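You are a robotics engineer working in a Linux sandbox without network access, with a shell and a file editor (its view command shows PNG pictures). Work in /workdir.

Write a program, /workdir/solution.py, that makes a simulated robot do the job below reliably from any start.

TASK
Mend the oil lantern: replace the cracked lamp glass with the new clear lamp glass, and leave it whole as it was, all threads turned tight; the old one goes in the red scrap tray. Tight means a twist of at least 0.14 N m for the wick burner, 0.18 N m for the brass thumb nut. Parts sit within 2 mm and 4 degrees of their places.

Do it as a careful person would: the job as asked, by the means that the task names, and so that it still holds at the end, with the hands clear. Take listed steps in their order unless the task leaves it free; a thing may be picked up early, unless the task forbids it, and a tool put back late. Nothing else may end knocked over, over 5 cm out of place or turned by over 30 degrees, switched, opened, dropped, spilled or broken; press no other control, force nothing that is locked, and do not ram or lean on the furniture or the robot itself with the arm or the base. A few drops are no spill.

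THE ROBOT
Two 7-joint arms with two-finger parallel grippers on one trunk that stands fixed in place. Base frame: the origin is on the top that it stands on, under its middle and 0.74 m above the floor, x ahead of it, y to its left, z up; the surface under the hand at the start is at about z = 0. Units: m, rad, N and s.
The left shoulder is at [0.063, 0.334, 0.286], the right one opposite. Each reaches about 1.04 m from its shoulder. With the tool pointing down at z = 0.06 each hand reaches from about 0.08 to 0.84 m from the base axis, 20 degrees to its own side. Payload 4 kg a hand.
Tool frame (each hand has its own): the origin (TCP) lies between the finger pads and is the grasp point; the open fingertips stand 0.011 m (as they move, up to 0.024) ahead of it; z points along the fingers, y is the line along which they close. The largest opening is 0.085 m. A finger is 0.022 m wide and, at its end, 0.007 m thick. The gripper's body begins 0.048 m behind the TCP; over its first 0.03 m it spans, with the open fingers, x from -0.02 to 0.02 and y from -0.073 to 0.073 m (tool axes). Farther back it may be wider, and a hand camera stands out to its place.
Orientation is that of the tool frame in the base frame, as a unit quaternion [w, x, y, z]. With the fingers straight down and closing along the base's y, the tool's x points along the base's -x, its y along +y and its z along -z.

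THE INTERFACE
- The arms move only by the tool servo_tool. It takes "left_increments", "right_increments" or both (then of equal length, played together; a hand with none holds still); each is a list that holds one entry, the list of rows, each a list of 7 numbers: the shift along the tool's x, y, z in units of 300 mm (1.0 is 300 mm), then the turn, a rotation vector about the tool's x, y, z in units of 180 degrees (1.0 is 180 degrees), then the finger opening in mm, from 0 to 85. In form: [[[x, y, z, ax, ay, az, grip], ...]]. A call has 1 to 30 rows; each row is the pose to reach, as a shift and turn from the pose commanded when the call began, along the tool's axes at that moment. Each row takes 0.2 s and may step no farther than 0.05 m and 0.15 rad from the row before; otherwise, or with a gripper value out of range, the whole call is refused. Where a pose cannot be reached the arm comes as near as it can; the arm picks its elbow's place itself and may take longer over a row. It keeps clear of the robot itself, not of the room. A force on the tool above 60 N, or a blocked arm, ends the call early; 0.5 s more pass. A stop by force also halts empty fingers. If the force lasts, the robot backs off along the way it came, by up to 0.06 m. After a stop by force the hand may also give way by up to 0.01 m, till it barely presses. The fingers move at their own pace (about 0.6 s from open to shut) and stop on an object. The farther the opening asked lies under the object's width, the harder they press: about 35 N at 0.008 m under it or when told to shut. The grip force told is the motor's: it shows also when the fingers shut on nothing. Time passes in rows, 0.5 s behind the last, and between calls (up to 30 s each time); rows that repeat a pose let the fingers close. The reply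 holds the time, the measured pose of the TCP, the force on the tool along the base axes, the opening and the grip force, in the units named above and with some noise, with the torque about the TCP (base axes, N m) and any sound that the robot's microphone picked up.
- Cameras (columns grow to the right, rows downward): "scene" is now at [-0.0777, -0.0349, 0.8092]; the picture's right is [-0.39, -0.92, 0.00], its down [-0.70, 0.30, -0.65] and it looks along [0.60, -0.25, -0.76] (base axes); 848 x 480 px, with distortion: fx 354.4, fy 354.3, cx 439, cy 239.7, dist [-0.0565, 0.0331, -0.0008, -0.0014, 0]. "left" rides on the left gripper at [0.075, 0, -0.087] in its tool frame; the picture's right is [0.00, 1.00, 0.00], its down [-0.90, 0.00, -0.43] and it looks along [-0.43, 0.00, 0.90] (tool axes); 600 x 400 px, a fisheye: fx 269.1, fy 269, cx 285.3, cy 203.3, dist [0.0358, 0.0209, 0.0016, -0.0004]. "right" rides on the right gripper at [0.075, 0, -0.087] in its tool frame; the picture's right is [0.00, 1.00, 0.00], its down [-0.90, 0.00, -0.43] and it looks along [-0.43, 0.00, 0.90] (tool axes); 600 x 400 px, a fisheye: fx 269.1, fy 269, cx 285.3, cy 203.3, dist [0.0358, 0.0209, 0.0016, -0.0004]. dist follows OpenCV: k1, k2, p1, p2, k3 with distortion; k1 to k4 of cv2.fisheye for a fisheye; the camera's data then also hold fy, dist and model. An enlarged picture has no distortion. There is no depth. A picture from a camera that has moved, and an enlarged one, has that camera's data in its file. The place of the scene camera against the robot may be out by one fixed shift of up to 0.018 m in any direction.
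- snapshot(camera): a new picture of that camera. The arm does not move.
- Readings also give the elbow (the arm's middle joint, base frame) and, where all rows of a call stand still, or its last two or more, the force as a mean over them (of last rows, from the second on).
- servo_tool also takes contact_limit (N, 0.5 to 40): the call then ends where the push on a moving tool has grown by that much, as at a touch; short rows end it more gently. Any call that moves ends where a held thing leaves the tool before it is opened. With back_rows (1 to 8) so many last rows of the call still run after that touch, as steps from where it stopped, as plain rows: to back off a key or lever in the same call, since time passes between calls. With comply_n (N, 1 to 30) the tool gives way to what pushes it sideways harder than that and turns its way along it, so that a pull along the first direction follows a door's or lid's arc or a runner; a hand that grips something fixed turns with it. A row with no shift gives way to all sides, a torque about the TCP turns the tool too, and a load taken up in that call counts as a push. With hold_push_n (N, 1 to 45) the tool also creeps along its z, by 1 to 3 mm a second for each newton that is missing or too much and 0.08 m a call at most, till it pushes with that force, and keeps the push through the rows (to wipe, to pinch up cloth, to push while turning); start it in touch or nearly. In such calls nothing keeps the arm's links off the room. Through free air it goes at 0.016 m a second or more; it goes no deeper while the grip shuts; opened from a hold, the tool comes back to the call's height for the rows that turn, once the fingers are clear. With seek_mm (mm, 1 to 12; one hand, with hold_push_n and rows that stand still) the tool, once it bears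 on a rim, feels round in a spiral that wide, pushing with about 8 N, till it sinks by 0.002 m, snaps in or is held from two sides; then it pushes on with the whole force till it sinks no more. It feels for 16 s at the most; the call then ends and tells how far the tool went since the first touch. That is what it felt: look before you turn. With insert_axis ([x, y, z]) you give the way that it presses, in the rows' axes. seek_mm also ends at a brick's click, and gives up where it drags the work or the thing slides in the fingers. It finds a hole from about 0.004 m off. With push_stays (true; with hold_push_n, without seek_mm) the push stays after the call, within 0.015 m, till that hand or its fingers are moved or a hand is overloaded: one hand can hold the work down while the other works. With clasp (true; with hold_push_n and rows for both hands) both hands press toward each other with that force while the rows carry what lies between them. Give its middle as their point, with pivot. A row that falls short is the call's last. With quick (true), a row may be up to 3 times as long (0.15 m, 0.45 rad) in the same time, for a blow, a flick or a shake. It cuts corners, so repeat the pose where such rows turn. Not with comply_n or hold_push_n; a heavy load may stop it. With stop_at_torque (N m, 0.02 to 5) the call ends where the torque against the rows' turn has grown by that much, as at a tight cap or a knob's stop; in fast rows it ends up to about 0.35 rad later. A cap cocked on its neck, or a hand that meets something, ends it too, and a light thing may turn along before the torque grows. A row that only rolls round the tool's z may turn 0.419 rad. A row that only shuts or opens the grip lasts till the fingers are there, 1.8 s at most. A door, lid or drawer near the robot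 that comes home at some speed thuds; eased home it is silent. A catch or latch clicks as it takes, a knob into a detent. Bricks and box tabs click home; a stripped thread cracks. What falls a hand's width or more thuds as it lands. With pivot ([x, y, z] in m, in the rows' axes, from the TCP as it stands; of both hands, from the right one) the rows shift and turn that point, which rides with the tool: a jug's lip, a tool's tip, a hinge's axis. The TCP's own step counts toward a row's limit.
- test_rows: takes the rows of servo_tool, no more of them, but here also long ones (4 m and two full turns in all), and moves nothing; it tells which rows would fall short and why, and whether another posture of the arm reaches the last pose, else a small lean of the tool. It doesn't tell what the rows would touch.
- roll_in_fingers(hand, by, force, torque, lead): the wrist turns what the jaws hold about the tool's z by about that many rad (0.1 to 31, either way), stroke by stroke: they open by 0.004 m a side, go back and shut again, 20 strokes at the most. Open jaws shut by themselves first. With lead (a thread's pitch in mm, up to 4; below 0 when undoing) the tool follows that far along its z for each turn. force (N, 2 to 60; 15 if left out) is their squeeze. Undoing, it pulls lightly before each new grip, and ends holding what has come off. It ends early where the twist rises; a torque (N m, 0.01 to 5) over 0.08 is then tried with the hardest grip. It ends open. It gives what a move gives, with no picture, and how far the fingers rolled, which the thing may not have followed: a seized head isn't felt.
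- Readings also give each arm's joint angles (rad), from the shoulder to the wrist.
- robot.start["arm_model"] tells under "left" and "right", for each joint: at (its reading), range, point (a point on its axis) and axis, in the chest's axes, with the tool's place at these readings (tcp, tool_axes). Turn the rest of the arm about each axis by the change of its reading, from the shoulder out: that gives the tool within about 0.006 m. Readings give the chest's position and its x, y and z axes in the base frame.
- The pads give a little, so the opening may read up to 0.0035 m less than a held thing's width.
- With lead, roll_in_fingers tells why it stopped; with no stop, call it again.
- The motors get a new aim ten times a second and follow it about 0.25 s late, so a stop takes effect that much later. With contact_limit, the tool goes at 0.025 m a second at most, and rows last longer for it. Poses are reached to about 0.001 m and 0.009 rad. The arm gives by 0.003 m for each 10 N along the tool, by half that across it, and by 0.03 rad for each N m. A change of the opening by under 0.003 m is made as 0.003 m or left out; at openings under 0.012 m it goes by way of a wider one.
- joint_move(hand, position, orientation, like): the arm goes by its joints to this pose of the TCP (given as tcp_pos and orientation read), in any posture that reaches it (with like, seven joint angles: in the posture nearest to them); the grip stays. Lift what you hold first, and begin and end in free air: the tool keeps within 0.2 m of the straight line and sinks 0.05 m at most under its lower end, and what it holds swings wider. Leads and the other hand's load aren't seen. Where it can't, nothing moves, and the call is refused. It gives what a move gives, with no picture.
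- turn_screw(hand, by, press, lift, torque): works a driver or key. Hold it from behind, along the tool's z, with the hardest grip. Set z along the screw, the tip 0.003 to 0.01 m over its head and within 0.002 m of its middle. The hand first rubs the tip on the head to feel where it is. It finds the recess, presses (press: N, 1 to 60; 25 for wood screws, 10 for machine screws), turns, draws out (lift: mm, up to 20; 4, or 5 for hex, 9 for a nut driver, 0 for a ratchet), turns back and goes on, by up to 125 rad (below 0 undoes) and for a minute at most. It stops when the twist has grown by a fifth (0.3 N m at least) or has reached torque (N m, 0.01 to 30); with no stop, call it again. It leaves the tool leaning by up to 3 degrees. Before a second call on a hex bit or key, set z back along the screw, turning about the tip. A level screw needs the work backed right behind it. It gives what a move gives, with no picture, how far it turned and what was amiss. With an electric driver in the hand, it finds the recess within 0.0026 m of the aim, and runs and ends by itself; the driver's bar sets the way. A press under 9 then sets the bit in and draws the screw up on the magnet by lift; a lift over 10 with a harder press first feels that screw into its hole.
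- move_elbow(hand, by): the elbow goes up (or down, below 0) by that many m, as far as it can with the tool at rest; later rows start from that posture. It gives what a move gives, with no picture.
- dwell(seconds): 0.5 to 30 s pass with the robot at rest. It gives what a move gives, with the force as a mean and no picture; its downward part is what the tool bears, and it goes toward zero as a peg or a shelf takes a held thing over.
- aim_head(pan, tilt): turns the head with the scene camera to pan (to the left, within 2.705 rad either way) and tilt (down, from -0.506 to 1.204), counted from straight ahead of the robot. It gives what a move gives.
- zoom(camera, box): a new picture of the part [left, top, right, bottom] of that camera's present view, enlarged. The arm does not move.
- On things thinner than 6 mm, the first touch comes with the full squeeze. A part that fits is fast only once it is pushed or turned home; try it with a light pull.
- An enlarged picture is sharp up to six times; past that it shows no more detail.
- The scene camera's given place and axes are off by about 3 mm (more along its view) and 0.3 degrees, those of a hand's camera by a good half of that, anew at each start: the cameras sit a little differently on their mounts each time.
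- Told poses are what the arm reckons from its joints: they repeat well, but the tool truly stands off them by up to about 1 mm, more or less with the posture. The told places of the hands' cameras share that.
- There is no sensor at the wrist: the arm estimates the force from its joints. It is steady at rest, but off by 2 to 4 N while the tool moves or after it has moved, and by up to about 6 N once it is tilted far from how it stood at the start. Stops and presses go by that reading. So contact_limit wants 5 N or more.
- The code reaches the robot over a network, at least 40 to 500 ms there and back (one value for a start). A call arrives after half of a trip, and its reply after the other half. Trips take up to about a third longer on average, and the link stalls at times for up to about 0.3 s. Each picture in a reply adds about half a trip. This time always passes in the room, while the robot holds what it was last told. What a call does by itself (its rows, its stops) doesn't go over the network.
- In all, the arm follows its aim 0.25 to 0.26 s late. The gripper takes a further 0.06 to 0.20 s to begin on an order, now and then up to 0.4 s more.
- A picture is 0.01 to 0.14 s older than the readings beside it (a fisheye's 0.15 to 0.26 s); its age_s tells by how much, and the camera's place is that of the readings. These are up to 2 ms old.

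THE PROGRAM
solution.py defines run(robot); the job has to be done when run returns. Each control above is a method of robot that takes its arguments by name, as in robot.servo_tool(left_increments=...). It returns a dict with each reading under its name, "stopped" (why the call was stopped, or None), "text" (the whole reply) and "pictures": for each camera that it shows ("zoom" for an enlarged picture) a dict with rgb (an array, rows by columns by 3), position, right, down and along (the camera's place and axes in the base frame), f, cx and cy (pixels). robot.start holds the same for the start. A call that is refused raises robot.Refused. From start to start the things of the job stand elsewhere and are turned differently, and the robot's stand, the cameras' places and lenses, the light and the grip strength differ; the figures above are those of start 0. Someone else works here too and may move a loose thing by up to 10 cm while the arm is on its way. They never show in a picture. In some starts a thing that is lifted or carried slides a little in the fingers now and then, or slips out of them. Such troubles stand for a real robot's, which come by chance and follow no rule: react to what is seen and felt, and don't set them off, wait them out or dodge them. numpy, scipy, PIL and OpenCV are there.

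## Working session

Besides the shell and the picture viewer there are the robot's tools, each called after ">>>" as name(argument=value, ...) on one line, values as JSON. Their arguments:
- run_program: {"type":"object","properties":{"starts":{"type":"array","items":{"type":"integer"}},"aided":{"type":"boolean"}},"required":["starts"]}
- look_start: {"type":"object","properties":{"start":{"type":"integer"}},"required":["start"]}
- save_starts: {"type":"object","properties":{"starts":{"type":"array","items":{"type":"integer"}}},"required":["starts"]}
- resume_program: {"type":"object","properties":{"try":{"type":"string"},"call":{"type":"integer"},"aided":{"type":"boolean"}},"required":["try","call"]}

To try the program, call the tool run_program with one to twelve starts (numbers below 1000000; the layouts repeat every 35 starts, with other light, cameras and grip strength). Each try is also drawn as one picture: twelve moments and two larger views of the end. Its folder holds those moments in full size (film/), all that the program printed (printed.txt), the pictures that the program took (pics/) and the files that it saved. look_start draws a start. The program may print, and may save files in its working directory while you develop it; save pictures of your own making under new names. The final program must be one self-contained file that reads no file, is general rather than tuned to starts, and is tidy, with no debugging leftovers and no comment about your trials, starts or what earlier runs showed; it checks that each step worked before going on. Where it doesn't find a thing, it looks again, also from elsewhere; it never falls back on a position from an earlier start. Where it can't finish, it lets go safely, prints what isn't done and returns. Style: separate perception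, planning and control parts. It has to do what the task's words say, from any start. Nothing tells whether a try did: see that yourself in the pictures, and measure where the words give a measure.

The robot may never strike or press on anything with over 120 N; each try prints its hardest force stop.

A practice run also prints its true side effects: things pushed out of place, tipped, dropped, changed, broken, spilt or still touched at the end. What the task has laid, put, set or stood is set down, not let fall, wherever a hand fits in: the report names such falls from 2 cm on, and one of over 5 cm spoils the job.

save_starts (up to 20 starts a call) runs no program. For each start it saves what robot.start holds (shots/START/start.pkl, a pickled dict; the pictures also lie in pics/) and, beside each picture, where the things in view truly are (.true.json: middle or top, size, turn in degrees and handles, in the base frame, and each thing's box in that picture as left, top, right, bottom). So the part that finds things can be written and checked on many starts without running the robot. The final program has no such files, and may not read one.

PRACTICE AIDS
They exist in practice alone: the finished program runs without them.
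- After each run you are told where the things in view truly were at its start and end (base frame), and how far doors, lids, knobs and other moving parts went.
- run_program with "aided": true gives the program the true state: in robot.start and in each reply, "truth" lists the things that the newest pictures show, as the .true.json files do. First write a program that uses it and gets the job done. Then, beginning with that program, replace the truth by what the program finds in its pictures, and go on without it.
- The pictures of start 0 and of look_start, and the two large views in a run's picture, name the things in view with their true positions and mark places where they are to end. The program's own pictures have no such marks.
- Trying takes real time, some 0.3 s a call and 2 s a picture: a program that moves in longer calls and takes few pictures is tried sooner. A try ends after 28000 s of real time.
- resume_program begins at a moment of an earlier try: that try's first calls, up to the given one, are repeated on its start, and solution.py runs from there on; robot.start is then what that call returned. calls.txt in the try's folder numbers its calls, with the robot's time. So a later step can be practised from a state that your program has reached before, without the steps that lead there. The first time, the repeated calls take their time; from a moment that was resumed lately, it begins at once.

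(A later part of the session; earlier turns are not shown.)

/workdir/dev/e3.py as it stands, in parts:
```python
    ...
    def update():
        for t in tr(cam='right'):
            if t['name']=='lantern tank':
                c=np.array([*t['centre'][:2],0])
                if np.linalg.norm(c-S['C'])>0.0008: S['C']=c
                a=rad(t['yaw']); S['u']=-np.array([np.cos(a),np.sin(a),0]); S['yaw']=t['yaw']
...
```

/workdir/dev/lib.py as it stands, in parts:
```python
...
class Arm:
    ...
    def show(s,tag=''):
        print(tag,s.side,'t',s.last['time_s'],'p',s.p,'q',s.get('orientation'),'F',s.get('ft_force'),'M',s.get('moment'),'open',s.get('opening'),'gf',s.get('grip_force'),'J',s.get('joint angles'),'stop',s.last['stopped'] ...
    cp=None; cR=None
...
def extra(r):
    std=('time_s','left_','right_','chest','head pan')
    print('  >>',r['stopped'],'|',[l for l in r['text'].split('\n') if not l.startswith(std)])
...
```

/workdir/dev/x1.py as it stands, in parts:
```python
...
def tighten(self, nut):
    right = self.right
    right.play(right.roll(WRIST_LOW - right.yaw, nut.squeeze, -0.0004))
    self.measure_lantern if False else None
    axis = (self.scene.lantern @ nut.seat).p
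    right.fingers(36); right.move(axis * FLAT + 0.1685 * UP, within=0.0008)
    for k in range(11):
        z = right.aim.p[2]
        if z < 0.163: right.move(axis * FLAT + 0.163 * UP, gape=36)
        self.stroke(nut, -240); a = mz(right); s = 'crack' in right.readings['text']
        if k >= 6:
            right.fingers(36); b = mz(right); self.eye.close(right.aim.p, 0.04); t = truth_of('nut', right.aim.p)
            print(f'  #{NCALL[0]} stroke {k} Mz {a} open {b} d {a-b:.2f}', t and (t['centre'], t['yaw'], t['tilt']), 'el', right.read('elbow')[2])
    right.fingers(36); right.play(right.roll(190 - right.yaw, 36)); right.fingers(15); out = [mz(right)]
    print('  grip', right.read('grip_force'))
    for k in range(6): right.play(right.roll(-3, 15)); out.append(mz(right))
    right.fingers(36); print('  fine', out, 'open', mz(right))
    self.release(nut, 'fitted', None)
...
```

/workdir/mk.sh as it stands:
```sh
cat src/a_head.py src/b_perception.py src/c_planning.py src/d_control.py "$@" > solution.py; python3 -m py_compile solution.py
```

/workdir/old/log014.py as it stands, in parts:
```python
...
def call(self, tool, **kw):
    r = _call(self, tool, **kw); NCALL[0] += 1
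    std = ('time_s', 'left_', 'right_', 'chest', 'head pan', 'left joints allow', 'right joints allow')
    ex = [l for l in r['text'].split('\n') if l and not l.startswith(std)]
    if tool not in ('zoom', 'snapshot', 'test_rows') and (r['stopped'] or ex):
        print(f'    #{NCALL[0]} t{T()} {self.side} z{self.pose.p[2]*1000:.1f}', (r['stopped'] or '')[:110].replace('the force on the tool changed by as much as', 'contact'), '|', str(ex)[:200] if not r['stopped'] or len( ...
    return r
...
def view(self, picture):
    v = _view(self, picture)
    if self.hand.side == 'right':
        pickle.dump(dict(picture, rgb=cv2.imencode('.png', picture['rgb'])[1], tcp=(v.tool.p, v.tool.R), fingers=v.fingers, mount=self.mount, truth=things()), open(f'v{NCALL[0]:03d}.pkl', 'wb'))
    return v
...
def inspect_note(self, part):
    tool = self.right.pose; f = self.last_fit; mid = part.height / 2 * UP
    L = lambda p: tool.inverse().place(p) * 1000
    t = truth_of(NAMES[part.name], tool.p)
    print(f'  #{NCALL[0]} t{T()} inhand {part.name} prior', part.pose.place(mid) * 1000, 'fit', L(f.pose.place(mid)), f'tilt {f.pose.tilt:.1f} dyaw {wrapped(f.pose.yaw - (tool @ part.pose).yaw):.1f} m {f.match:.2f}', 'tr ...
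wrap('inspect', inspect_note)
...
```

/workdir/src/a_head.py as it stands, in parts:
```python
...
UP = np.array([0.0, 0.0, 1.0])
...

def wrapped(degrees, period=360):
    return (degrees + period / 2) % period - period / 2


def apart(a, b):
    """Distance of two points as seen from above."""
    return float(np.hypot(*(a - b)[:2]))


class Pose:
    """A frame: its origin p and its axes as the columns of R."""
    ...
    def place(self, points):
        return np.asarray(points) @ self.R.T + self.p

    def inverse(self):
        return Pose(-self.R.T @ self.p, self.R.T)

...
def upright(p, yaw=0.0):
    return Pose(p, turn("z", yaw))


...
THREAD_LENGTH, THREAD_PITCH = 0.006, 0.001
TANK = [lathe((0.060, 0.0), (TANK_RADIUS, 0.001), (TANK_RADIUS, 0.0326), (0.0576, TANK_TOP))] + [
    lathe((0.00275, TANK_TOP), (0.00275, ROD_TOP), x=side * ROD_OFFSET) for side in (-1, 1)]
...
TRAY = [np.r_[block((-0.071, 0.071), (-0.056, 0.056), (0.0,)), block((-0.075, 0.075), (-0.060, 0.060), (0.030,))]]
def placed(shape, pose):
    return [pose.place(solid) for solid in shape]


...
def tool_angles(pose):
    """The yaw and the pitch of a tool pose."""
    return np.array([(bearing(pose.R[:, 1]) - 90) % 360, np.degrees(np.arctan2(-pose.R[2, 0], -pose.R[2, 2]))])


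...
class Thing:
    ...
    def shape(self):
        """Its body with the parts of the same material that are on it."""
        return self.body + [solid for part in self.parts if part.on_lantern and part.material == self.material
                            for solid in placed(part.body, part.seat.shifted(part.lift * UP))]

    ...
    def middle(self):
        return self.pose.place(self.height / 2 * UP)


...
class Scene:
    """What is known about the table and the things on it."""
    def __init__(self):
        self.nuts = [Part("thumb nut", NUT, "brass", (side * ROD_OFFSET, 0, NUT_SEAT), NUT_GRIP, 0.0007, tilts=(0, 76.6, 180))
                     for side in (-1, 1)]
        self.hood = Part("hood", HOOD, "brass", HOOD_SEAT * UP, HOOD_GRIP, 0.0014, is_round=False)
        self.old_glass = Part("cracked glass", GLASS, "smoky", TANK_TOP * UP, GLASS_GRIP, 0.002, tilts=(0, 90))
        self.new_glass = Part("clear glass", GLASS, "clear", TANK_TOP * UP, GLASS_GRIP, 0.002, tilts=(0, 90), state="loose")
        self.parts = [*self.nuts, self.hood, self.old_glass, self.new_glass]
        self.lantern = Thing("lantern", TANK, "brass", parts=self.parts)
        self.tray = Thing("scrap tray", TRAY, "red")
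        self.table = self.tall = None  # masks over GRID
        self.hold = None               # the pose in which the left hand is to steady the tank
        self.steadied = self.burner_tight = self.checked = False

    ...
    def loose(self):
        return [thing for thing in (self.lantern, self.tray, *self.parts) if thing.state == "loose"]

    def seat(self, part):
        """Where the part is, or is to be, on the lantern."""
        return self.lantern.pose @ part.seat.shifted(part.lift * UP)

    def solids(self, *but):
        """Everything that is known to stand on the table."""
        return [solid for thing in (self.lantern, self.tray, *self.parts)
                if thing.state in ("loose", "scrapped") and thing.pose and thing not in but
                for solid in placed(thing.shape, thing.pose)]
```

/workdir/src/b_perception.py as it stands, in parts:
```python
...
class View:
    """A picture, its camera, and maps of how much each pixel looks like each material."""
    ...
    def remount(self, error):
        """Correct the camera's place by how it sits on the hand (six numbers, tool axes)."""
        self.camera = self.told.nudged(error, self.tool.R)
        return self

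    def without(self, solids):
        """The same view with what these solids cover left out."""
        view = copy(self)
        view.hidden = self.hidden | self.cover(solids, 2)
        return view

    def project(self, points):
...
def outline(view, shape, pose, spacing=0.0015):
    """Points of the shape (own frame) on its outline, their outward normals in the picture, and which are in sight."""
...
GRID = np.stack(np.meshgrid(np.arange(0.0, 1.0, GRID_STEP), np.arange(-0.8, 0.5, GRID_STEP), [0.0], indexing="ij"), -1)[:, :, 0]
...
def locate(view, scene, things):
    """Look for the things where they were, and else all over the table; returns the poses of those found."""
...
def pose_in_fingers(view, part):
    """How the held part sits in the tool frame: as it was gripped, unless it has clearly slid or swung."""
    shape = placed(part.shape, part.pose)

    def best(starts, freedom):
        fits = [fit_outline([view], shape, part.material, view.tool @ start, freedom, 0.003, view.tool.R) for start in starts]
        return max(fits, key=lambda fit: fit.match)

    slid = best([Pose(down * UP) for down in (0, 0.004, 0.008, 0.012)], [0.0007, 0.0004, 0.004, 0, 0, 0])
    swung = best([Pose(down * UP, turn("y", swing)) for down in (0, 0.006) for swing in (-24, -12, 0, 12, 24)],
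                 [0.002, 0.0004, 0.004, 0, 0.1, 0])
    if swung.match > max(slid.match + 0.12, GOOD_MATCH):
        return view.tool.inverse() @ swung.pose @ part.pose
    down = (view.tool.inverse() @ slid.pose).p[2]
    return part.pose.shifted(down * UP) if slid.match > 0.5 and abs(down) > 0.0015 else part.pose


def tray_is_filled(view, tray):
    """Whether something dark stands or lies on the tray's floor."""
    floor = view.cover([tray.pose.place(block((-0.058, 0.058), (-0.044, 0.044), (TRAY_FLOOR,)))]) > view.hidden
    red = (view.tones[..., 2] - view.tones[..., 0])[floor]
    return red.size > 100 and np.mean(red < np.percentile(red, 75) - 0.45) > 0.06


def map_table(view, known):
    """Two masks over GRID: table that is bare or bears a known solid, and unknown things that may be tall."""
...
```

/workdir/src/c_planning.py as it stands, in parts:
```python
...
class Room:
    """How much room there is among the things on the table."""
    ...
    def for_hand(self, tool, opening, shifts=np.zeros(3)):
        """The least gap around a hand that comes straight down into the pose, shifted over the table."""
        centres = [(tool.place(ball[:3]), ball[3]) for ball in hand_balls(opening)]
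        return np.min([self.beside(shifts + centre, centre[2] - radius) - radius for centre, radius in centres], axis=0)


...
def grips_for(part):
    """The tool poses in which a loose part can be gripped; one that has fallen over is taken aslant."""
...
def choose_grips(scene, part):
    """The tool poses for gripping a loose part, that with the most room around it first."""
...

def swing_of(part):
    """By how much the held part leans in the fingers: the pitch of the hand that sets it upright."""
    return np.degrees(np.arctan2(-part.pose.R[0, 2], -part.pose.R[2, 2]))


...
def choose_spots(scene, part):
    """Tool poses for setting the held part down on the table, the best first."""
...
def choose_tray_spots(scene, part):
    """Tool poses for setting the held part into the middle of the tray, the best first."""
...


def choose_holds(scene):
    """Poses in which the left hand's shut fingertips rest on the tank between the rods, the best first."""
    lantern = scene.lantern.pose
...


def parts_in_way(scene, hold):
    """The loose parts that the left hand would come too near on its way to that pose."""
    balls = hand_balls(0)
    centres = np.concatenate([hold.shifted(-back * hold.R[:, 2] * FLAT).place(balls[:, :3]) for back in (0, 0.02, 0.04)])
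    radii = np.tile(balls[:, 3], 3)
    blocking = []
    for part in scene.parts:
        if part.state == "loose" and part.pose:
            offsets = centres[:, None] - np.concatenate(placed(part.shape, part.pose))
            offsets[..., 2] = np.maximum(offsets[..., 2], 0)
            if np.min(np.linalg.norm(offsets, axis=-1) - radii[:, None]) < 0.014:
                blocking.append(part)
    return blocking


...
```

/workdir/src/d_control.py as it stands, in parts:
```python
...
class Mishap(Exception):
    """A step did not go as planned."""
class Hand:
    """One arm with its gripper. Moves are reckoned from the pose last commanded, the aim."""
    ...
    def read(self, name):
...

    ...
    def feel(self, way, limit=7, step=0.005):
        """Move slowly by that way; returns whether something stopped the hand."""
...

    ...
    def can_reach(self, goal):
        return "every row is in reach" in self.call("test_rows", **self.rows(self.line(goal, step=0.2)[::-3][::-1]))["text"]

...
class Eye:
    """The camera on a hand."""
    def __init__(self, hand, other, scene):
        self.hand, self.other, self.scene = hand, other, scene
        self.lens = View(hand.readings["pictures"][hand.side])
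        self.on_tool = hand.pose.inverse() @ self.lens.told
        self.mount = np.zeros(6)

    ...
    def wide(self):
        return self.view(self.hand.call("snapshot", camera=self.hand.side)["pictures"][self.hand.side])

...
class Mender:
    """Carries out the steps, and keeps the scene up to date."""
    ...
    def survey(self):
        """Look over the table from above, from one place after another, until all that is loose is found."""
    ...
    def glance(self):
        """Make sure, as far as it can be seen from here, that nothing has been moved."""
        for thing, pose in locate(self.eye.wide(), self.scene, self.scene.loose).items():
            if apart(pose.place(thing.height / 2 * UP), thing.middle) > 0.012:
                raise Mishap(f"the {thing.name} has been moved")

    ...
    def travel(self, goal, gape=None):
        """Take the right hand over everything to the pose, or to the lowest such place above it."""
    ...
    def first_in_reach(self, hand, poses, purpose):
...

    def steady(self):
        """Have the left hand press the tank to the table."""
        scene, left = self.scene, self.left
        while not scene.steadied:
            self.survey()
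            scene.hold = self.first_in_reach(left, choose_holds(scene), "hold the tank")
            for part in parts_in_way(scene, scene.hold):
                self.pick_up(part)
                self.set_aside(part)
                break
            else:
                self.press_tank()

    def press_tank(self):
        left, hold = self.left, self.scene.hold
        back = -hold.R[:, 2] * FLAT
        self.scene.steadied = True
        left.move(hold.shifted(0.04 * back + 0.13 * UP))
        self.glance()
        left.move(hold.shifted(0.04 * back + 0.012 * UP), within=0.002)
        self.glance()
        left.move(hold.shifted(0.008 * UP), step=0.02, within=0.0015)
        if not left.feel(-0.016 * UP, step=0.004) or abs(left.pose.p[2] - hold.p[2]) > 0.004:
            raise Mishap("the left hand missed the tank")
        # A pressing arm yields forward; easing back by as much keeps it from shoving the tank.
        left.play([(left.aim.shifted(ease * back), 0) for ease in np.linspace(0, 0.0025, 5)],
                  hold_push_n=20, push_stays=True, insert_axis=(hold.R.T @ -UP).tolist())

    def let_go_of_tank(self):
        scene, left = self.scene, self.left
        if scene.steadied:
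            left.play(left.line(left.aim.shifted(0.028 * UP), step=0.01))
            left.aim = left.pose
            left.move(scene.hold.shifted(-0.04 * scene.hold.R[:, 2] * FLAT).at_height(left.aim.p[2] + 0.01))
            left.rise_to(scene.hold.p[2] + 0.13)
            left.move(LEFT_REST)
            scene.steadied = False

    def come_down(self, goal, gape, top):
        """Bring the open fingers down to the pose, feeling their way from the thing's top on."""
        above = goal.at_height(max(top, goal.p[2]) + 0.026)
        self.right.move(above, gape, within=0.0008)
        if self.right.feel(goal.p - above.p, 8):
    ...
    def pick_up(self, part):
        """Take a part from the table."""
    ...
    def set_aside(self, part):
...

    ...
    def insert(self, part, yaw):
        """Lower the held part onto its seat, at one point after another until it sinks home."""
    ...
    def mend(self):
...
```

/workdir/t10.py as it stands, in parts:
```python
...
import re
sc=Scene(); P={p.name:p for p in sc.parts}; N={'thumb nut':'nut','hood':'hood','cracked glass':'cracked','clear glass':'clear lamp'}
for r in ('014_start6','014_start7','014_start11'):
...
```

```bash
        right, yaw = self.right, tool_angles(goal)[0]
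        foot = (goal @ part.pose).p * FLAT + lowest(part, goal @ part.pose) * UP
        self.travel(goal)
        self.glance()
        right.move(tool_for(part, foot + 0.05 * UP, yaw))
        self.inspect(part)
        right.move(tool_for(part, foot + 0.02 * UP, yaw), step=0.015)
        touched = right.feel(-0.03 * UP)
        self.check_grip()
        pose = right.pose @ part.pose
        if not touched or lowest(part, pose) > foot[2] + 0.014:
            raise Mishap(f"the {part.name} did not come to stand")
        self.release(part, state, upright(pose.p * FLAT + foot[2] * UP, pose.yaw) if pose.tilt < 20 else None)

    # ---- threads

    def turn_nut(self, nut, degrees):
        """Turn the nut between the fingers, following its thread."""
        right, rise = self.right, THREAD_PITCH * degrees / 360
        right.go([(right.aim, nut.grip.squeeze)] + right.roll(degrees, nut.grip.squeeze, rise))
        if not right.grips(nut.grip):
            self.lose(nut)
            raise Mishap("the thumb nut is not in the fingers")
        nut.lift = min(nut.lift + rise, THREAD_LENGTH)

    def screw(self, nut, lift):
        """Move the nut, which the fingers stand around, that far up its thread, stroke by stroke."""
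        right, gape = self.right, nut.grip.gape
        for degrees in strokes_for(lift):
            start = WRIST_MIDDLE - degrees / 2
            steps = [(right.aim, gape)] + right.roll(start - right.yaw, gape)
            right.go(steps + steps[-1:])
            right.settle(tool_pose(self.scene.seat(nut).p + nut.grip.height * UP, start), 0.001)
            self.turn_nut(nut, degrees)

    def feel_top(self, nut):
        """The height of the TCP when the shut fingertips touch the nut from above."""
        right = self.right
        above = tool_pose(self.scene.seat(nut).p + (nut.height + FINGERTIP_EDGE[2] + 0.009) * UP, WRIST_MIDDLE)
        self.travel(above, 0.014)
        right.move(above)
        if not right.feel(-0.018 * UP, step=0.003):
            self.lose(nut)
            raise Mishap("the thumb nut is not on its rod")
        return right.pose.p[2]

    def twist(self, grip, degrees):
        """Tighten what stands between the open fingers by that much at most; returns the twist that it withstood."""
        right, moments = self.right, []
        right.fingers(grip.squeeze)
        if not right.grips(grip):
            raise Mishap("the fingers shut on nothing")
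        right.play(right.roll(-degrees, grip.squeeze, pace=10), stop_at_torque=0.3)
        for _ in range(3):
            right.go(right.roll(-3, grip.squeeze))
            moments.append(right.read("moment")[2])
        right.fingers(grip.gape)
        return np.median(moments) - right.read("moment")[2]

    # ---- the steps

    def unscrew(self, nut):
        scene, right = self.scene, self.right
        self.steady()
        self.measure_lantern(seat_yaw(scene))
        if nut.top is None:
            nut.top = self.feel_top(nut)
        self.reach_to_seat(nut, WRIST_MIDDLE - WRIST_SWEEP / 2)
        nut.state = "askew"
        for _ in range(6):
            self.screw(nut, THREAD_LENGTH - nut.lift + 0.55 * THREAD_PITCH)
            before = right.aim
            self.take_as_held(nut, scene.seat(nut))
            caught = right.feel(0.013 * UP, 8)
            self.check_grip()
            if not caught:
                return
            nut.state = "askew"
            right.move(before)
        raise Mishap("the thumb nut does not come off")

    def take_off(self, part):
        """Lift the hood or a glass straight off the lantern."""
        yaw = seat_yaw(self.scene, part)
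        self.measure_lantern(yaw)
        self.reach_to_seat(part, yaw)
        self.grasp(part, self.scene.seat(part))
        if self.right.feel(0.02 * UP, 10):
            self.check_grip()
            part.state = "askew"
            raise Mishap(f"the {part.name} does not come free")

    def pick_up(self, part):
        """Take a part from the table."""
        scene, right = self.scene, self.right
        over = tool_pose(part.middle * FLAT + (part.height + 0.06) * UP, tool_angles(choose_grips(scene, part)[0])[0])
        self.travel(over, part.grip.gape)
        self.glance()
        right.move(over)
        view = self.eye.close(part.middle, part.radius + part.height / 4 + 0.02)
        part.pose = examine(view.without(scene.solids(part)), part)
        if not part.pose:
            raise Mishap(f"the {part.name} is not where it was")
        goal = self.first_in_reach(right, choose_grips(scene, part), f"grip the {part.name}")
        if np.linalg.norm(tool_angles(goal) - tool_angles(over)) > 25:
            self.travel(goal)
        self.come_down(goal, part.grip.gape, min(np.concatenate(placed(part.shape, part.pose))[:, 2].max(), goal.p[2] + 0.03))
        self.grasp(part, part.pose)
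        right.move(right.aim.shifted(0.03 * UP), step=0.015)
        self.inspect(part)

    def set_aside(self, part):
        self.set_down(part, self.first_in_reach(self.right, choose_spots(self.scene, part), f"set the {part.name} down"), "loose")
        if not part.pose:
            self.recover()

    def scrap(self, glass):
        scene = self.scene
        self.set_down(glass, self.first_in_reach(self.right, choose_tray_spots(scene, glass), "reach the tray"), "scrapped")
        self.travel(tool_pose(scene.tray.pose.p + 0.06 * heading(self.right.yaw) + 0.3 * UP, self.right.yaw))
        if not tray_is_filled(self.eye.wide(), scene.tray):
            glass.state, glass.pose = "loose", None
            raise Mishap("the cracked glass is not in the tray")

    def tighten_burner(self, lantern):
        """Twist the burner in the narrow range of yaws that the rods and the left hand leave."""
        self.steady()
        self.measure_lantern(seat_yaw(self.scene))
        goal = tool_pose(lantern.pose.p + (TANK_TOP + BURNER_GRIP.height) * UP, yaw_near(lantern.pose.yaw - 37, 180, 98))
        self.travel(goal, BURNER_GRIP.gape)
        self.come_down(goal, BURNER_GRIP.gape, ROD_TOP)
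        for _ in range(40):
            self.scene.burner_tight = self.twist(BURNER_GRIP, 5) > BURNER_TWIST + TWIST_MARGIN
            self.right.move(goal)
            if self.scene.burner_tight:
                return self.right.move(goal.at_height(ROD_TOP + 0.03), step=0.02)
        raise Mishap("the wick burner does not get tight")

    def put_on(self, part):
        scene, right, is_nut = self.scene, self.right, part in self.scene.nuts
        if is_nut:
            self.steady()
        else:
            self.let_go_of_tank()
        self.pick_up(part)
        if abs(swing_of(part)) > 3:
            return
        yaw = seat_yaw(scene, part)
        self.measure_lantern(yaw)
        self.inspect(part)
        part.lift = THREAD_LENGTH * is_nut
        if not part.is_round:
            yaw = yaw_near(right.yaw + scene.lantern.pose.yaw - (right.aim @ part.pose).yaw, 180, yaw)
        self.insert(part, yaw)
        if is_nut:
            part.state = "started"
            self.turn_nut(part, WRIST_MIDDLE - WRIST_SWEEP / 2 - right.yaw)
            self.screw(part, 0.7 * THREAD_PITCH - part.lift)
        self.release(part, "started" if is_nut else "fitted")

    def insert(self, part, yaw):
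        """Lower the held part onto its seat, at one point after another until it sinks home."""
        right, seat = self.right, self.scene.seat(part).p
        entry = (BURNER_TOP if part.body is GLASS else ROD_TOP) + 0.007
        self.travel(tool_for(part, seat, yaw))

        def is_home():
            return abs((right.pose @ part.pose).p[2] - seat[2]) < 0.003

        for offset in points_around(part.play):
            if abs(swing_of(part)) > 3:
                break
            right.move(tool_for(part, (seat + offset) * FLAT + entry * UP, yaw), within=0.0007)
            right.feel((seat[2] - entry - 0.006) * UP)
            self.check_grip()
            if not is_home():
                self.inspect(part)
            if is_home():
                return
            right.move(tool_for(part, (seat + offset) * FLAT + entry * UP, yaw), step=0.02)
        raise Mishap(f"the {part.name} did not go on")

    def run_down(self, nut):
        """Bring the nut to just above the hood: screwed any farther alone, it would tip the hood."""
        self.steady()
        self.measure_lantern(seat_yaw(self.scene))
        for _ in range(4):
            nut.lift = self.feel_top(nut) - nut.top
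            if 0 < nut.lift < 0.0009:
                nut.state = "run down"
                return
            self.reach_to_seat(nut, WRIST_MIDDLE)
            self.screw(nut, 0.00045 - nut.lift)
            self.release(nut, "started")
        nut.state = "askew"
        raise Mishap("the thumb nut does not run down")

    def tighten_nuts(self, _):
        """Tighten the nuts by turns, a little at a time, until one after the other holds."""
        scene, holding = self.scene, 0
        self.steady()
        self.measure_lantern(seat_yaw(scene))
        for nut in 8 * sorted(scene.nuts, key=lambda nut: -nut.lift):
            self.reach_to_seat(nut, WRIST_MIDDLE + 60)
            holding = holding + 1 if self.twist(nut.grip, 120) > NUT_TWIST + TWIST_MARGIN else 0
            if holding == 3:
                break
        for nut in scene.nuts:
            nut.lift = self.feel_top(nut) - nut.top
        tight = holding == 3 and all(abs(nut.lift) < 0.0013 for nut in scene.nuts)
        for nut in scene.nuts:
            nut.state = "fitted" if tight else "started"
        if not tight:
            raise Mishap("the thumb nuts did not get tight evenly")

    def check(self, _):
        """With the hands clear, see that the lantern stands whole."""
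        self.let_go_of_tank()
        self.measure_lantern(seat_yaw(self.scene))
        self.survey()
        self.scene.checked = True

    # ---- mishaps

    def lose(self, part):
        part.state, part.pose = "loose", None
        part.lost_over_seat = apart(self.right.pose.p, self.scene.seat(part).p) < 0.02

    def get_clear(self):
        """Let go of all that is not carried, and draw both hands back."""
        scene, right = self.scene, self.right
        right.aim = right.pose
        if scene.held and not right.grips(scene.held.grip):
            self.lose(scene.held)
        if not scene.held:
            right.fingers(min(right.read("opening") + 0.014, WIDE_OPEN))
        if right.aim.p[2] < 0.22:
            right.feel((0.22 - right.aim.p[2]) * UP, 15)
        self.let_go_of_tank()

    def recover(self):
        self.get_clear()
        self.survey()

    def give_up(self):
        """Set down what is held, if need be right where it is, and leave the hands clear."""
        part = self.scene.held
        with suppress(Mishap, self.robot.Refused):
            self.get_clear()
            if self.scene.held:
                self.set_aside(part)
        with suppress(Mishap, self.robot.Refused):
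            if self.scene.held:
                self.right.feel(-self.right.aim.p[2] * UP)
                self.release(part, "loose")
            self.right.rise_to(0.3)

    def mend(self):
        mishaps, troubled = 0, False
        for _ in range(MOST_STEPS):
            try:
                if not self.calibrated:
                    self.get_ready()
                elif troubled:
                    self.recover()
                troubled = False
                if not (step := next_step(self.scene)):
                    return print("Done: the lantern is mended, and the cracked glass is in the scrap tray.")
                self.do(*step)
            except (Mishap, self.robot.Refused) as mishap:
                print(f"Trouble: {mishap}")
                mishaps, troubled = mishaps + 1, True
                if mishaps == MOST_MISHAPS:
                    break
        self.give_up()
        print("Not done: " + "; ".join(left_to_do(self.scene)) + ".")

    def do(self, action, thing):
        getattr(self, action.replace(" ", "_"))(thing)


def run(robot):
    Mender(robot).mend()
E
python3 - <<'E'
s=open('/workdir/src/a_head.py').read()
s=s.replace('from copy import copy\n','from contextlib import suppress\nfrom copy import copy\n')
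s=s.replace('''    def nudged(self''','''    def at_height(self, z):
        return Pose(self.p * FLAT + z * UP, self.R)

    def nudged(self''')
open('/workdir/src/a_head.py','w').write(s)
E
sh mk.sh; wc -l solution.py; python3 -m pyflakes solution.py 2>&1 | head
```

```text
1367 solution.py
python3.13: No module named pyflakes
```

```bash
cd /workdir && python3 - <<'E'
s=open('src/d_control.py').read()
a=s.index('        while not scene.steadied:'); b=s.index('    def press_tank')
s=s[:a]+'''        if scene.steadied:
            return
        for _ in range(5):
            self.survey()
            scene.hold = self.first_in_reach(left, choose_holds(scene), "hold the tank")
            if not (blocking := parts_in_way(scene, scene.hold)):
                return self.press_tank()
            self.pick_up(blocking[0])
            self.set_aside(blocking[0])
        raise Mishap("there is no room to hold the tank")

'''+s[b:]
s=s.replace("self.travel(above, 0.014)","self.travel(above, 0)")
s=s.replace('''        for thing, pose in locate(self.eye.wide(), self.scene, self.scene.loose).items():
''','''        known = [thing for thing in self.scene.loose if thing.pose]
        for thing, pose in locate(self.eye.wide(), self.scene, known).items():
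''')
s=s.replace("touched = right.feel(-0.03 * UP)","touched = right.feel(-0.035 * UP)")
s=s.replace("0.7 * THREAD_PITCH - part.lift","0.6 * THREAD_PITCH - part.lift")
open('src/d_control.py','w').write(s)
s=open('src/c_planning.py').read()
s=s.replace('''    """The loose parts that the left hand would come too near on its way to that pose."""''','''    """The loose parts that the left hand would come too near on its way to that pose, and nuts that it would bar."""''')
s=s.replace('''            if np.min(np.linalg.norm(offsets, axis=-1) - radii[:, None]) < 0.014:
''','''            if np.min(np.linalg.norm(offsets, axis=-1) - radii[:, None]) < 0.014 or (
                    part in scene.nuts and grip_room(scene, part, hold) < min(grip_room(scene, part, None), 0.002)):
''')
s=s.replace('''def swing_of(part):''','''def grip_room(scene, part, hold):
    room = Room(scene, part, hold)
    return max(room.for_hand(tool, part.grip.gape) for tool in grips_for(part))


def swing_of(part):''')
open('src/c_planning.py','w').write(s)
E
cat > dev/log.py <<'E'


# ---------------- DEV ONLY ----------------
import pickle, time, traceback, os, sys
np.set_printoptions(precision=1, suppress=True, linewidth=220)
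LOG = open('log.txt', 'a')
_print = print
def print(*a):
    _print(*a, file=LOG); LOG.flush()
    if str(a[0]).startswith(('Trouble', 'Done', 'Not done')): _print(f'#{NCALL[0]}', str(a[0])[:90])
M = None
RESUME = None
def T(): return round(M.right.readings['time_s'])
def things():
    t = M.right.readings.get('truth', []) if M else []
    return t.get('things', t) if isinstance(t, dict) else t
def truth_of(name, near):
    c = [t for t in things() if name in t['name'] and 'centre' in t]
    return min(c, key=lambda t: np.linalg.norm(np.array(t['centre']) - near)) if c else None
NAMES = {'thumb nut': 'nut', 'hood': 'hood', 'cracked glass': 'cracked', 'clear glass': 'clear lamp', 'lantern': 'tank', 'scrap tray': 'tray'}
def note(*a): print(f'  #{NCALL[0]} t{T()}', *a)
_call = Hand.call
NCALL = [0]
def call(self, tool, **kw):
    try: r = _call(self, tool, **kw)
    except Exception as e:
        print('REFUSED', tool, repr(e)[:200]); raise
    NCALL[0] += 1
    std = ('time_s', 'left_', 'right_', 'chest', 'head pan', 'left joints allow', 'right joints allow', 'every row is in')
    ex = [l for l in r['text'].split('\n') if l and not l.startswith(std)]
    if tool not in ('zoom', 'snapshot') and (r['stopped'] or ex):
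        why = (r['stopped'] or '').replace('the force on the tool changed by as much as', 'contact')
        if 'contact was asked' in why: why = 'contact'
        note(f'{self.side} z{self.pose.p[2]*1000:.1f}', why[:110], '|', str([e for e in ex if not e.startswith('stopped')])[:200])
    return r
Hand.call = call
_view = Eye.view
def view(self, picture, load=True):
    v = _view(self, picture, load)
    if self.hand.side == 'right' and M:
        pickle.dump(dict(picture, rgb=cv2.imencode('.png', picture['rgb'])[1], tcp=(v.tool.p, v.tool.R), fingers=v.fingers, mount=self.mount, truth=things(), state=state_of(M, False)), open(f'v{NCALL[0]:03d}.pkl', 'wb'))
    return v
Eye.view = view
def pk(p): return None if p is None else (p.p, p.R)
def state_of(m, maps=True):
    s = m.scene
    return dict(things=[dict(state=t.state, pose=pk(t.pose), **({k: getattr(t, k) for k in ('lift', 'top', 'lost_over_seat')} if t in s.parts else {})) for t in (s.lantern, s.tray, *s.parts)],
                table=None if s.table is None else np.packbits(s.table), tall=None if s.tall is None else np.packbits(s.tall), hold=pk(s.hold), flags=(s.steadied, s.burner_tight, s.checked), mount=m.eye.mount,
                hands=[(pk(h.aim), h.gape) for h in (m.left, m.right)])
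def restore(s, d):
    for t, e in zip((s.lantern, s.tray, *s.parts), d['things']):
        t.__dict__.update(e); t.pose = e['pose'] and Pose(*e['pose'])
    s.table, s.tall = (None if d[k] is None else np.unpackbits(d[k])[:GRID[..., 0].size].reshape(GRID.shape[:2]).astype(bool) for k in ('table', 'tall'))
    s.hold = d['hold'] and Pose(*d['hold']); s.steadied, s.burner_tight, s.checked = d['flags']
def wrap(name, after):
    f = getattr(Mender, name)
    def g(self, *a, **k):
        r = f(self, *a, **k); after(self, r, *a); return r
    setattr(Mender, name, g)
_do = Mender.do
def do(self, action, thing):
    print(f'#{NCALL[0]} t{T()} == {action} {thing.name}'); pickle.dump(state_of(self), open(f's{NCALL[0]:03d}.pkl', 'wb')); _do(self, action, thing)
Mender.do = do
def lantern_note(self, *a):
    L = self.scene.lantern.pose; t = truth_of('tank', L.p)
    note('lantern', L.p[:2] * 1000, round(L.yaw, 1), *(['true', t['centre'][:2], t['yaw'], t['tilt']] if t else []))
wrap('measure_lantern', lantern_note); wrap('calibrate', lantern_note)
def survey_note(self, r):
    out = []
    for p in self.scene.loose[1:]:
        t = truth_of(NAMES[p.name], p.middle)
        out.append(f"{p.name} {(p.middle[:2] * 1000).round()} t{p.pose.tilt:.0f}" + (f" err {apart(np.array(t['centre']), p.middle) * 1000:.1f}" if t else ''))
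    note('survey', '; '.join(out))
wrap('survey', survey_note)
def inspect_note(self, r, part):
    tool = self.right.pose; t = truth_of(NAMES[part.name], tool.p)
    note(f'inhand {part.name}', part.middle * 1000, f'sw {swing_of(part):.1f} F {self.right.read("grip_force")}', *(['true', tool.inverse().place(np.array(t['centre'])) * 1000, t['tilt']] if t else []))
wrap('inspect', inspect_note)
wrap('feel_top', lambda self, r, nut: note(f'top {r*1000:.1f} lift {(r - (nut.top or r))*1000:.2f} counted {nut.lift*1000:.2f}'))
wrap('press_tank', lambda self, r: note('pressed', self.left.pose.p * 1000, self.left.read('ft_force')))
STROKES = []
_turn = Mender.turn_nut
def turn_nut(self, nut, degrees):
    R = self.right; ax = self.scene.seat(nut).p; e0 = (R.pose.p - ax)[:2] * 1000; t0 = R.readings['time_s']; n0 = NCALL[0]
    _turn(self, nut, degrees); e1 = (R.pose.p - ax)[:2] * 1000
    STROKES.append(f"{np.hypot(*e0):.1f}/{np.hypot(*e1):.1f}/{180 - R.pose.tilt:.1f}/{R.read('moment')[2]:.2f}")
Mender.turn_nut = turn_nut
def screw_note(self, r, nut, lift):
    note(f'screw {lift*1000:.2f}', ' '.join(STROKES), 'el', round(self.right.read('elbow')[2], 3), 'L', self.left.pose.p[:2] * 1000); STROKES.clear()
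wrap('screw', screw_note)
MZ = []
_call2 = Hand.call
def call2(self, tool, **kw):
    r = _call2(self, tool, **kw); MZ.append((round(tool_angles(self.pose)[0]), self.read('moment')[2])); del MZ[:-6]; return r
Hand.call = call2
wrap('twist', lambda self, r, *a: note(f'twist {r:.2f}', MZ))
def run(robot):
    global M
    t0 = time.time()
    try:
        if RESUME:
            name, k = RESUME; now = robot.start
            first = pickle.load(open(f"/workdir/shots/{name.split('start')[1]}/start.pkl", 'rb'))
            class Stand: start = first; Refused = robot.Refused
            m = Mender(Stand); m.robot = m.left.robot = m.right.robot = robot
            m.right.readings.update({a: b for a, b in now.items() if a != 'pictures'})
            d = pickle.load(open(f'/workdir/runs/{name}/s{k:03d}.pkl', 'rb')); restore(m.scene, d)
            m.eye.mount, m.calibrated, NCALL[0] = d['mount'], True, k
            for h, (aim, gape) in zip((m.left, m.right), d['hands']): h.aim, h.gape = Pose(*aim), gape
            M = m
        else:
            M = Mender(robot)
        M.mend()
    except Exception as e:
        print(traceback.format_exc()[-700:]); _print('FAILED', NCALL[0], repr(e)[:200])
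    _print('wall', round(time.time() - t0))
E
cat > dev/pt.py <<'E'
import pickle,time,sys,glob,json
exec(open('/workdir/src/a_head.py').read()+open('/workdir/src/b_perception.py').read()+open('/workdir/src/c_planning.py').read())
sys.path.insert(0,'/workdir')
np.set_printoptions(precision=2,suppress=True,linewidth=200)
_l=open('/workdir/dev/log.py').read(); exec(_l[_l.index('def restore'):_l.index('def wrap')])
def draw(v,shape,pose,im=None,col=(0,255,0)):
    im=v.picture['rgb'][:,:,::-1].copy() if im is None else im
    pts,n,ok=outline(v,shape,pose); px=v.project(pose.place(pts))
    for p,o in zip(px,ok): cv2.circle(im,tuple(np.round(p).astype(int)),1,col if o else (0,0,255),-1)
    return im
def loadv(f):
    p=pickle.load(open(f if f.endswith('pkl') else f'/workdir/runs/{f}.pkl','rb')); p['rgb']=cv2.imdecode(p['rgb'],1)
    v=View(p,Pose(*p['tcp']),p['fingers']).remount(p['mount']); v.truth=p['truth']
    if 'state' in p: v.scene=Scene(); restore(v.scene,p['state'])
    return v
def tru(v,name,near=None):
    c=[t for t in v.truth if name in t['name'] and 'centre' in t]
    return min(c,key=lambda t:np.linalg.norm(np.array(t['centre'])-near)) if near is not None else c[0]
E
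cat > t12.py <<'E'
exec(open('dev/pt.py').read())
import re
for f,full in (('014_start11/v013',0),('014_start7/v013',0),('014_start6/v013',0),('014_start11/v193',1),('014_start7/v187',1),('014_start6/v191',1)):
    v=loadv(f); sc=Scene()
    if full:
        sc.old_glass.state='scrapped'; sc.new_glass.state='fitted'
        for n in sc.nuts: n.state='loose'
    t0=time.time(); r=locate(v,sc,sc.loose)
    for k,p in r.items(): k.pose=p
    t1=time.time(); r2=locate(v,sc,sc.loose)
    print(f,[(k.name,(p.p[:2]*1000).round(),round(p.tilt)) for k,p in r.items()],tray_is_filled(v,sc.tray),len(r2),'%.1f %.1f'%(t1-t0,time.time()-t1))
    sc.table,sc.tall=map_table(v,sc.solids()); t0=time.time(); h=choose_holds(sc); sc.hold=h[0]; p=sc.loose[-1]; g=choose_grips(sc,p)
    print('   ',tool_angles(h[0]),len(parts_in_way(sc,h[0])),tool_angles(g[0]),end=' '); p.pose=g[0].inverse()@p.pose; p.state='held'
    s=choose_spots(sc,p); print(s[0].p,tool_angles(s[0]),tool_angles(choose_tray_spots(sc,p)[0]),'%.1f'%(time.time()-t0))
sc=Scene(); P={p.name:p for p in sc.parts}; out=[]
for r in ('014_start6','014_start7','014_start11'):
    for l in open(f'runs/{r}/log.txt'):
        m=re.match(r'\s+#(\d+) t\S+ inhand (.*) prior \[(.*?)\]',l)
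        if not m: continue
        v=loadv(f'{r}/v{int(m[1]):03d}'); part=P[m[2]]; mid=np.array(m[3].split(),float)/1000; tool=v.tool
        part.pose=tool.inverse()@upright(tool.place(mid)-part.height/2*UP,tool_angles(tool)[0]+90)
        so=[]
        for n,sh in (('tank',TANK),('tray',TRAY)):
            try: t=tru(v,n); so+=placed(sh,upright([*t['centre'][:2],0],t['yaw']))
            except: pass
        t0=time.time(); q=pose_in_fingers(v.without(so),part); d=(q.p-part.pose.p)*1000; part.pose=q
        if np.abs(d).max()>0: out.append(f'{r[9:]}/{m[1]} {part.name[:7]} {d.round(1)} {swing_of(part):.1f}')
print(out,time.time()-t0)
E
python3 t12.py | sed 's/  */ /g;s/array//g'; sh mk.sh dev/log.py
```

```text
014_start11/v013 [('lantern', ([ 593., -297.]), 0), ('scrap tray', ([ 739., -416.]), 0), ('clear glass', ([ 514., -167.]), 0)] False 3 1.8 0.1
 [275. 55.] 0 [247.5 -0. ] [ 0.46 -0.17 0.08] [247.5 -0. ] [202.5 -0. ] 0.1
014_start7/v013 [('lantern', ([ 558., -262.]), 0), ('scrap tray', ([ 706., -381.]), 0), ('clear glass', ([ 465., -165.]), 0)] False 3 1.7 0.1
 [275. 55.] 0 [180. -0.] [ 0.55 -0.42 0.08] [202.5 -0. ] [202.5 -0. ] 0.1
014_start6/v013 [('lantern', ([ 559., -260.]), 0), ('scrap tray', ([ 706., -381.]), 0), ('clear glass', ([ 477., -172.]), 0)] False 3 1.7 0.1
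 [275. 55.] 0 [180. -0.] [ 0.42 -0.14 0.08] [247.5 -0. ] [202.5 -0. ] 0.1
014_start11/v193 [('lantern', ([ 593., -299.]), 0), ('scrap tray', ([ 739., -416.]), 0), ('thumb nut', ([434., -79.]), 0), ('thumb nut', ([ 427., -147.]), 0)] True 4 2.0 0.1
 [275. 55.] 0 [225. -0.] [ 0.47 -0.19 0.03] [247.5 -0. ] [202.5 -0. ] 0.3
014_start7/v187 [('lantern', ([ 558., -263.]), 0), ('scrap tray', ([ 705., -381.]), 0), ('thumb nut', ([ 585., -422.]), 0), ('thumb nut', ([ 404., -221.]), 0)] True 4 1.9 0.1
 [275. 55.] 0 [225. -0.] [ 0.4 -0.23 0.03] [202.5 -0. ] [202.5 -0. ] 0.2
014_start6/v191 [('lantern', ([ 558., -262.]), 0), ('scrap tray', ([ 706., -380.]), 0), ('thumb nut', ([425., -74.]), 0), ('thumb nut', ([ 400., -140.]), 0)] True 4 1.8 0.1
 [275. 55.] 0 [225. -0.] [ 0.43 -0.15 0.03] [247.5 -0. ] [202.5 -0. ] 0.2
['6/44 thumb n [0. 0. 2.9] 0.1', '6/72 thumb n [0. 0. 2.7] -0.2', '6/112 cracked [-10.3 -0.5 9.8] -7.1', '6/210 thumb n [0. 0. 5.3] -0.1', '6/216 thumb n [0. 0. 5.4] 0.1', '7/43 thumb n [0. 0. 1.9] -0.1', '7/70 thumb n [0. 0. 1.6] -0.0', '11/44 thumb n [0. 0. 3.2] -0.5', '11/73 thumb n [0. 0. 2.5] -0.0'] 0.10303854942321777
```

```bash
cd /workdir && sed -i 's/if swung.match > max(slid.match + 0.12, GOOD_MATCH):/if swung.match > max(slid.match + 0.12, 0.8):/' src/b_perception.py && python3 t12.py | tail -1 | cut -c1-200; sh mk.sh dev/log.py
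```

```text
['6/44 thumb n [0.  0.  2.9] 0.1', '6/72 thumb n [0.  0.  2.7] -0.2', '6/112 cracked [0.  0.  8.4] -0.1', '6/210 thumb n [0.  0.  5.3] -0.1', '6/216 thumb n [0.  0.  5.4] 0.1', '7/43 thumb n [0.  0.  
```

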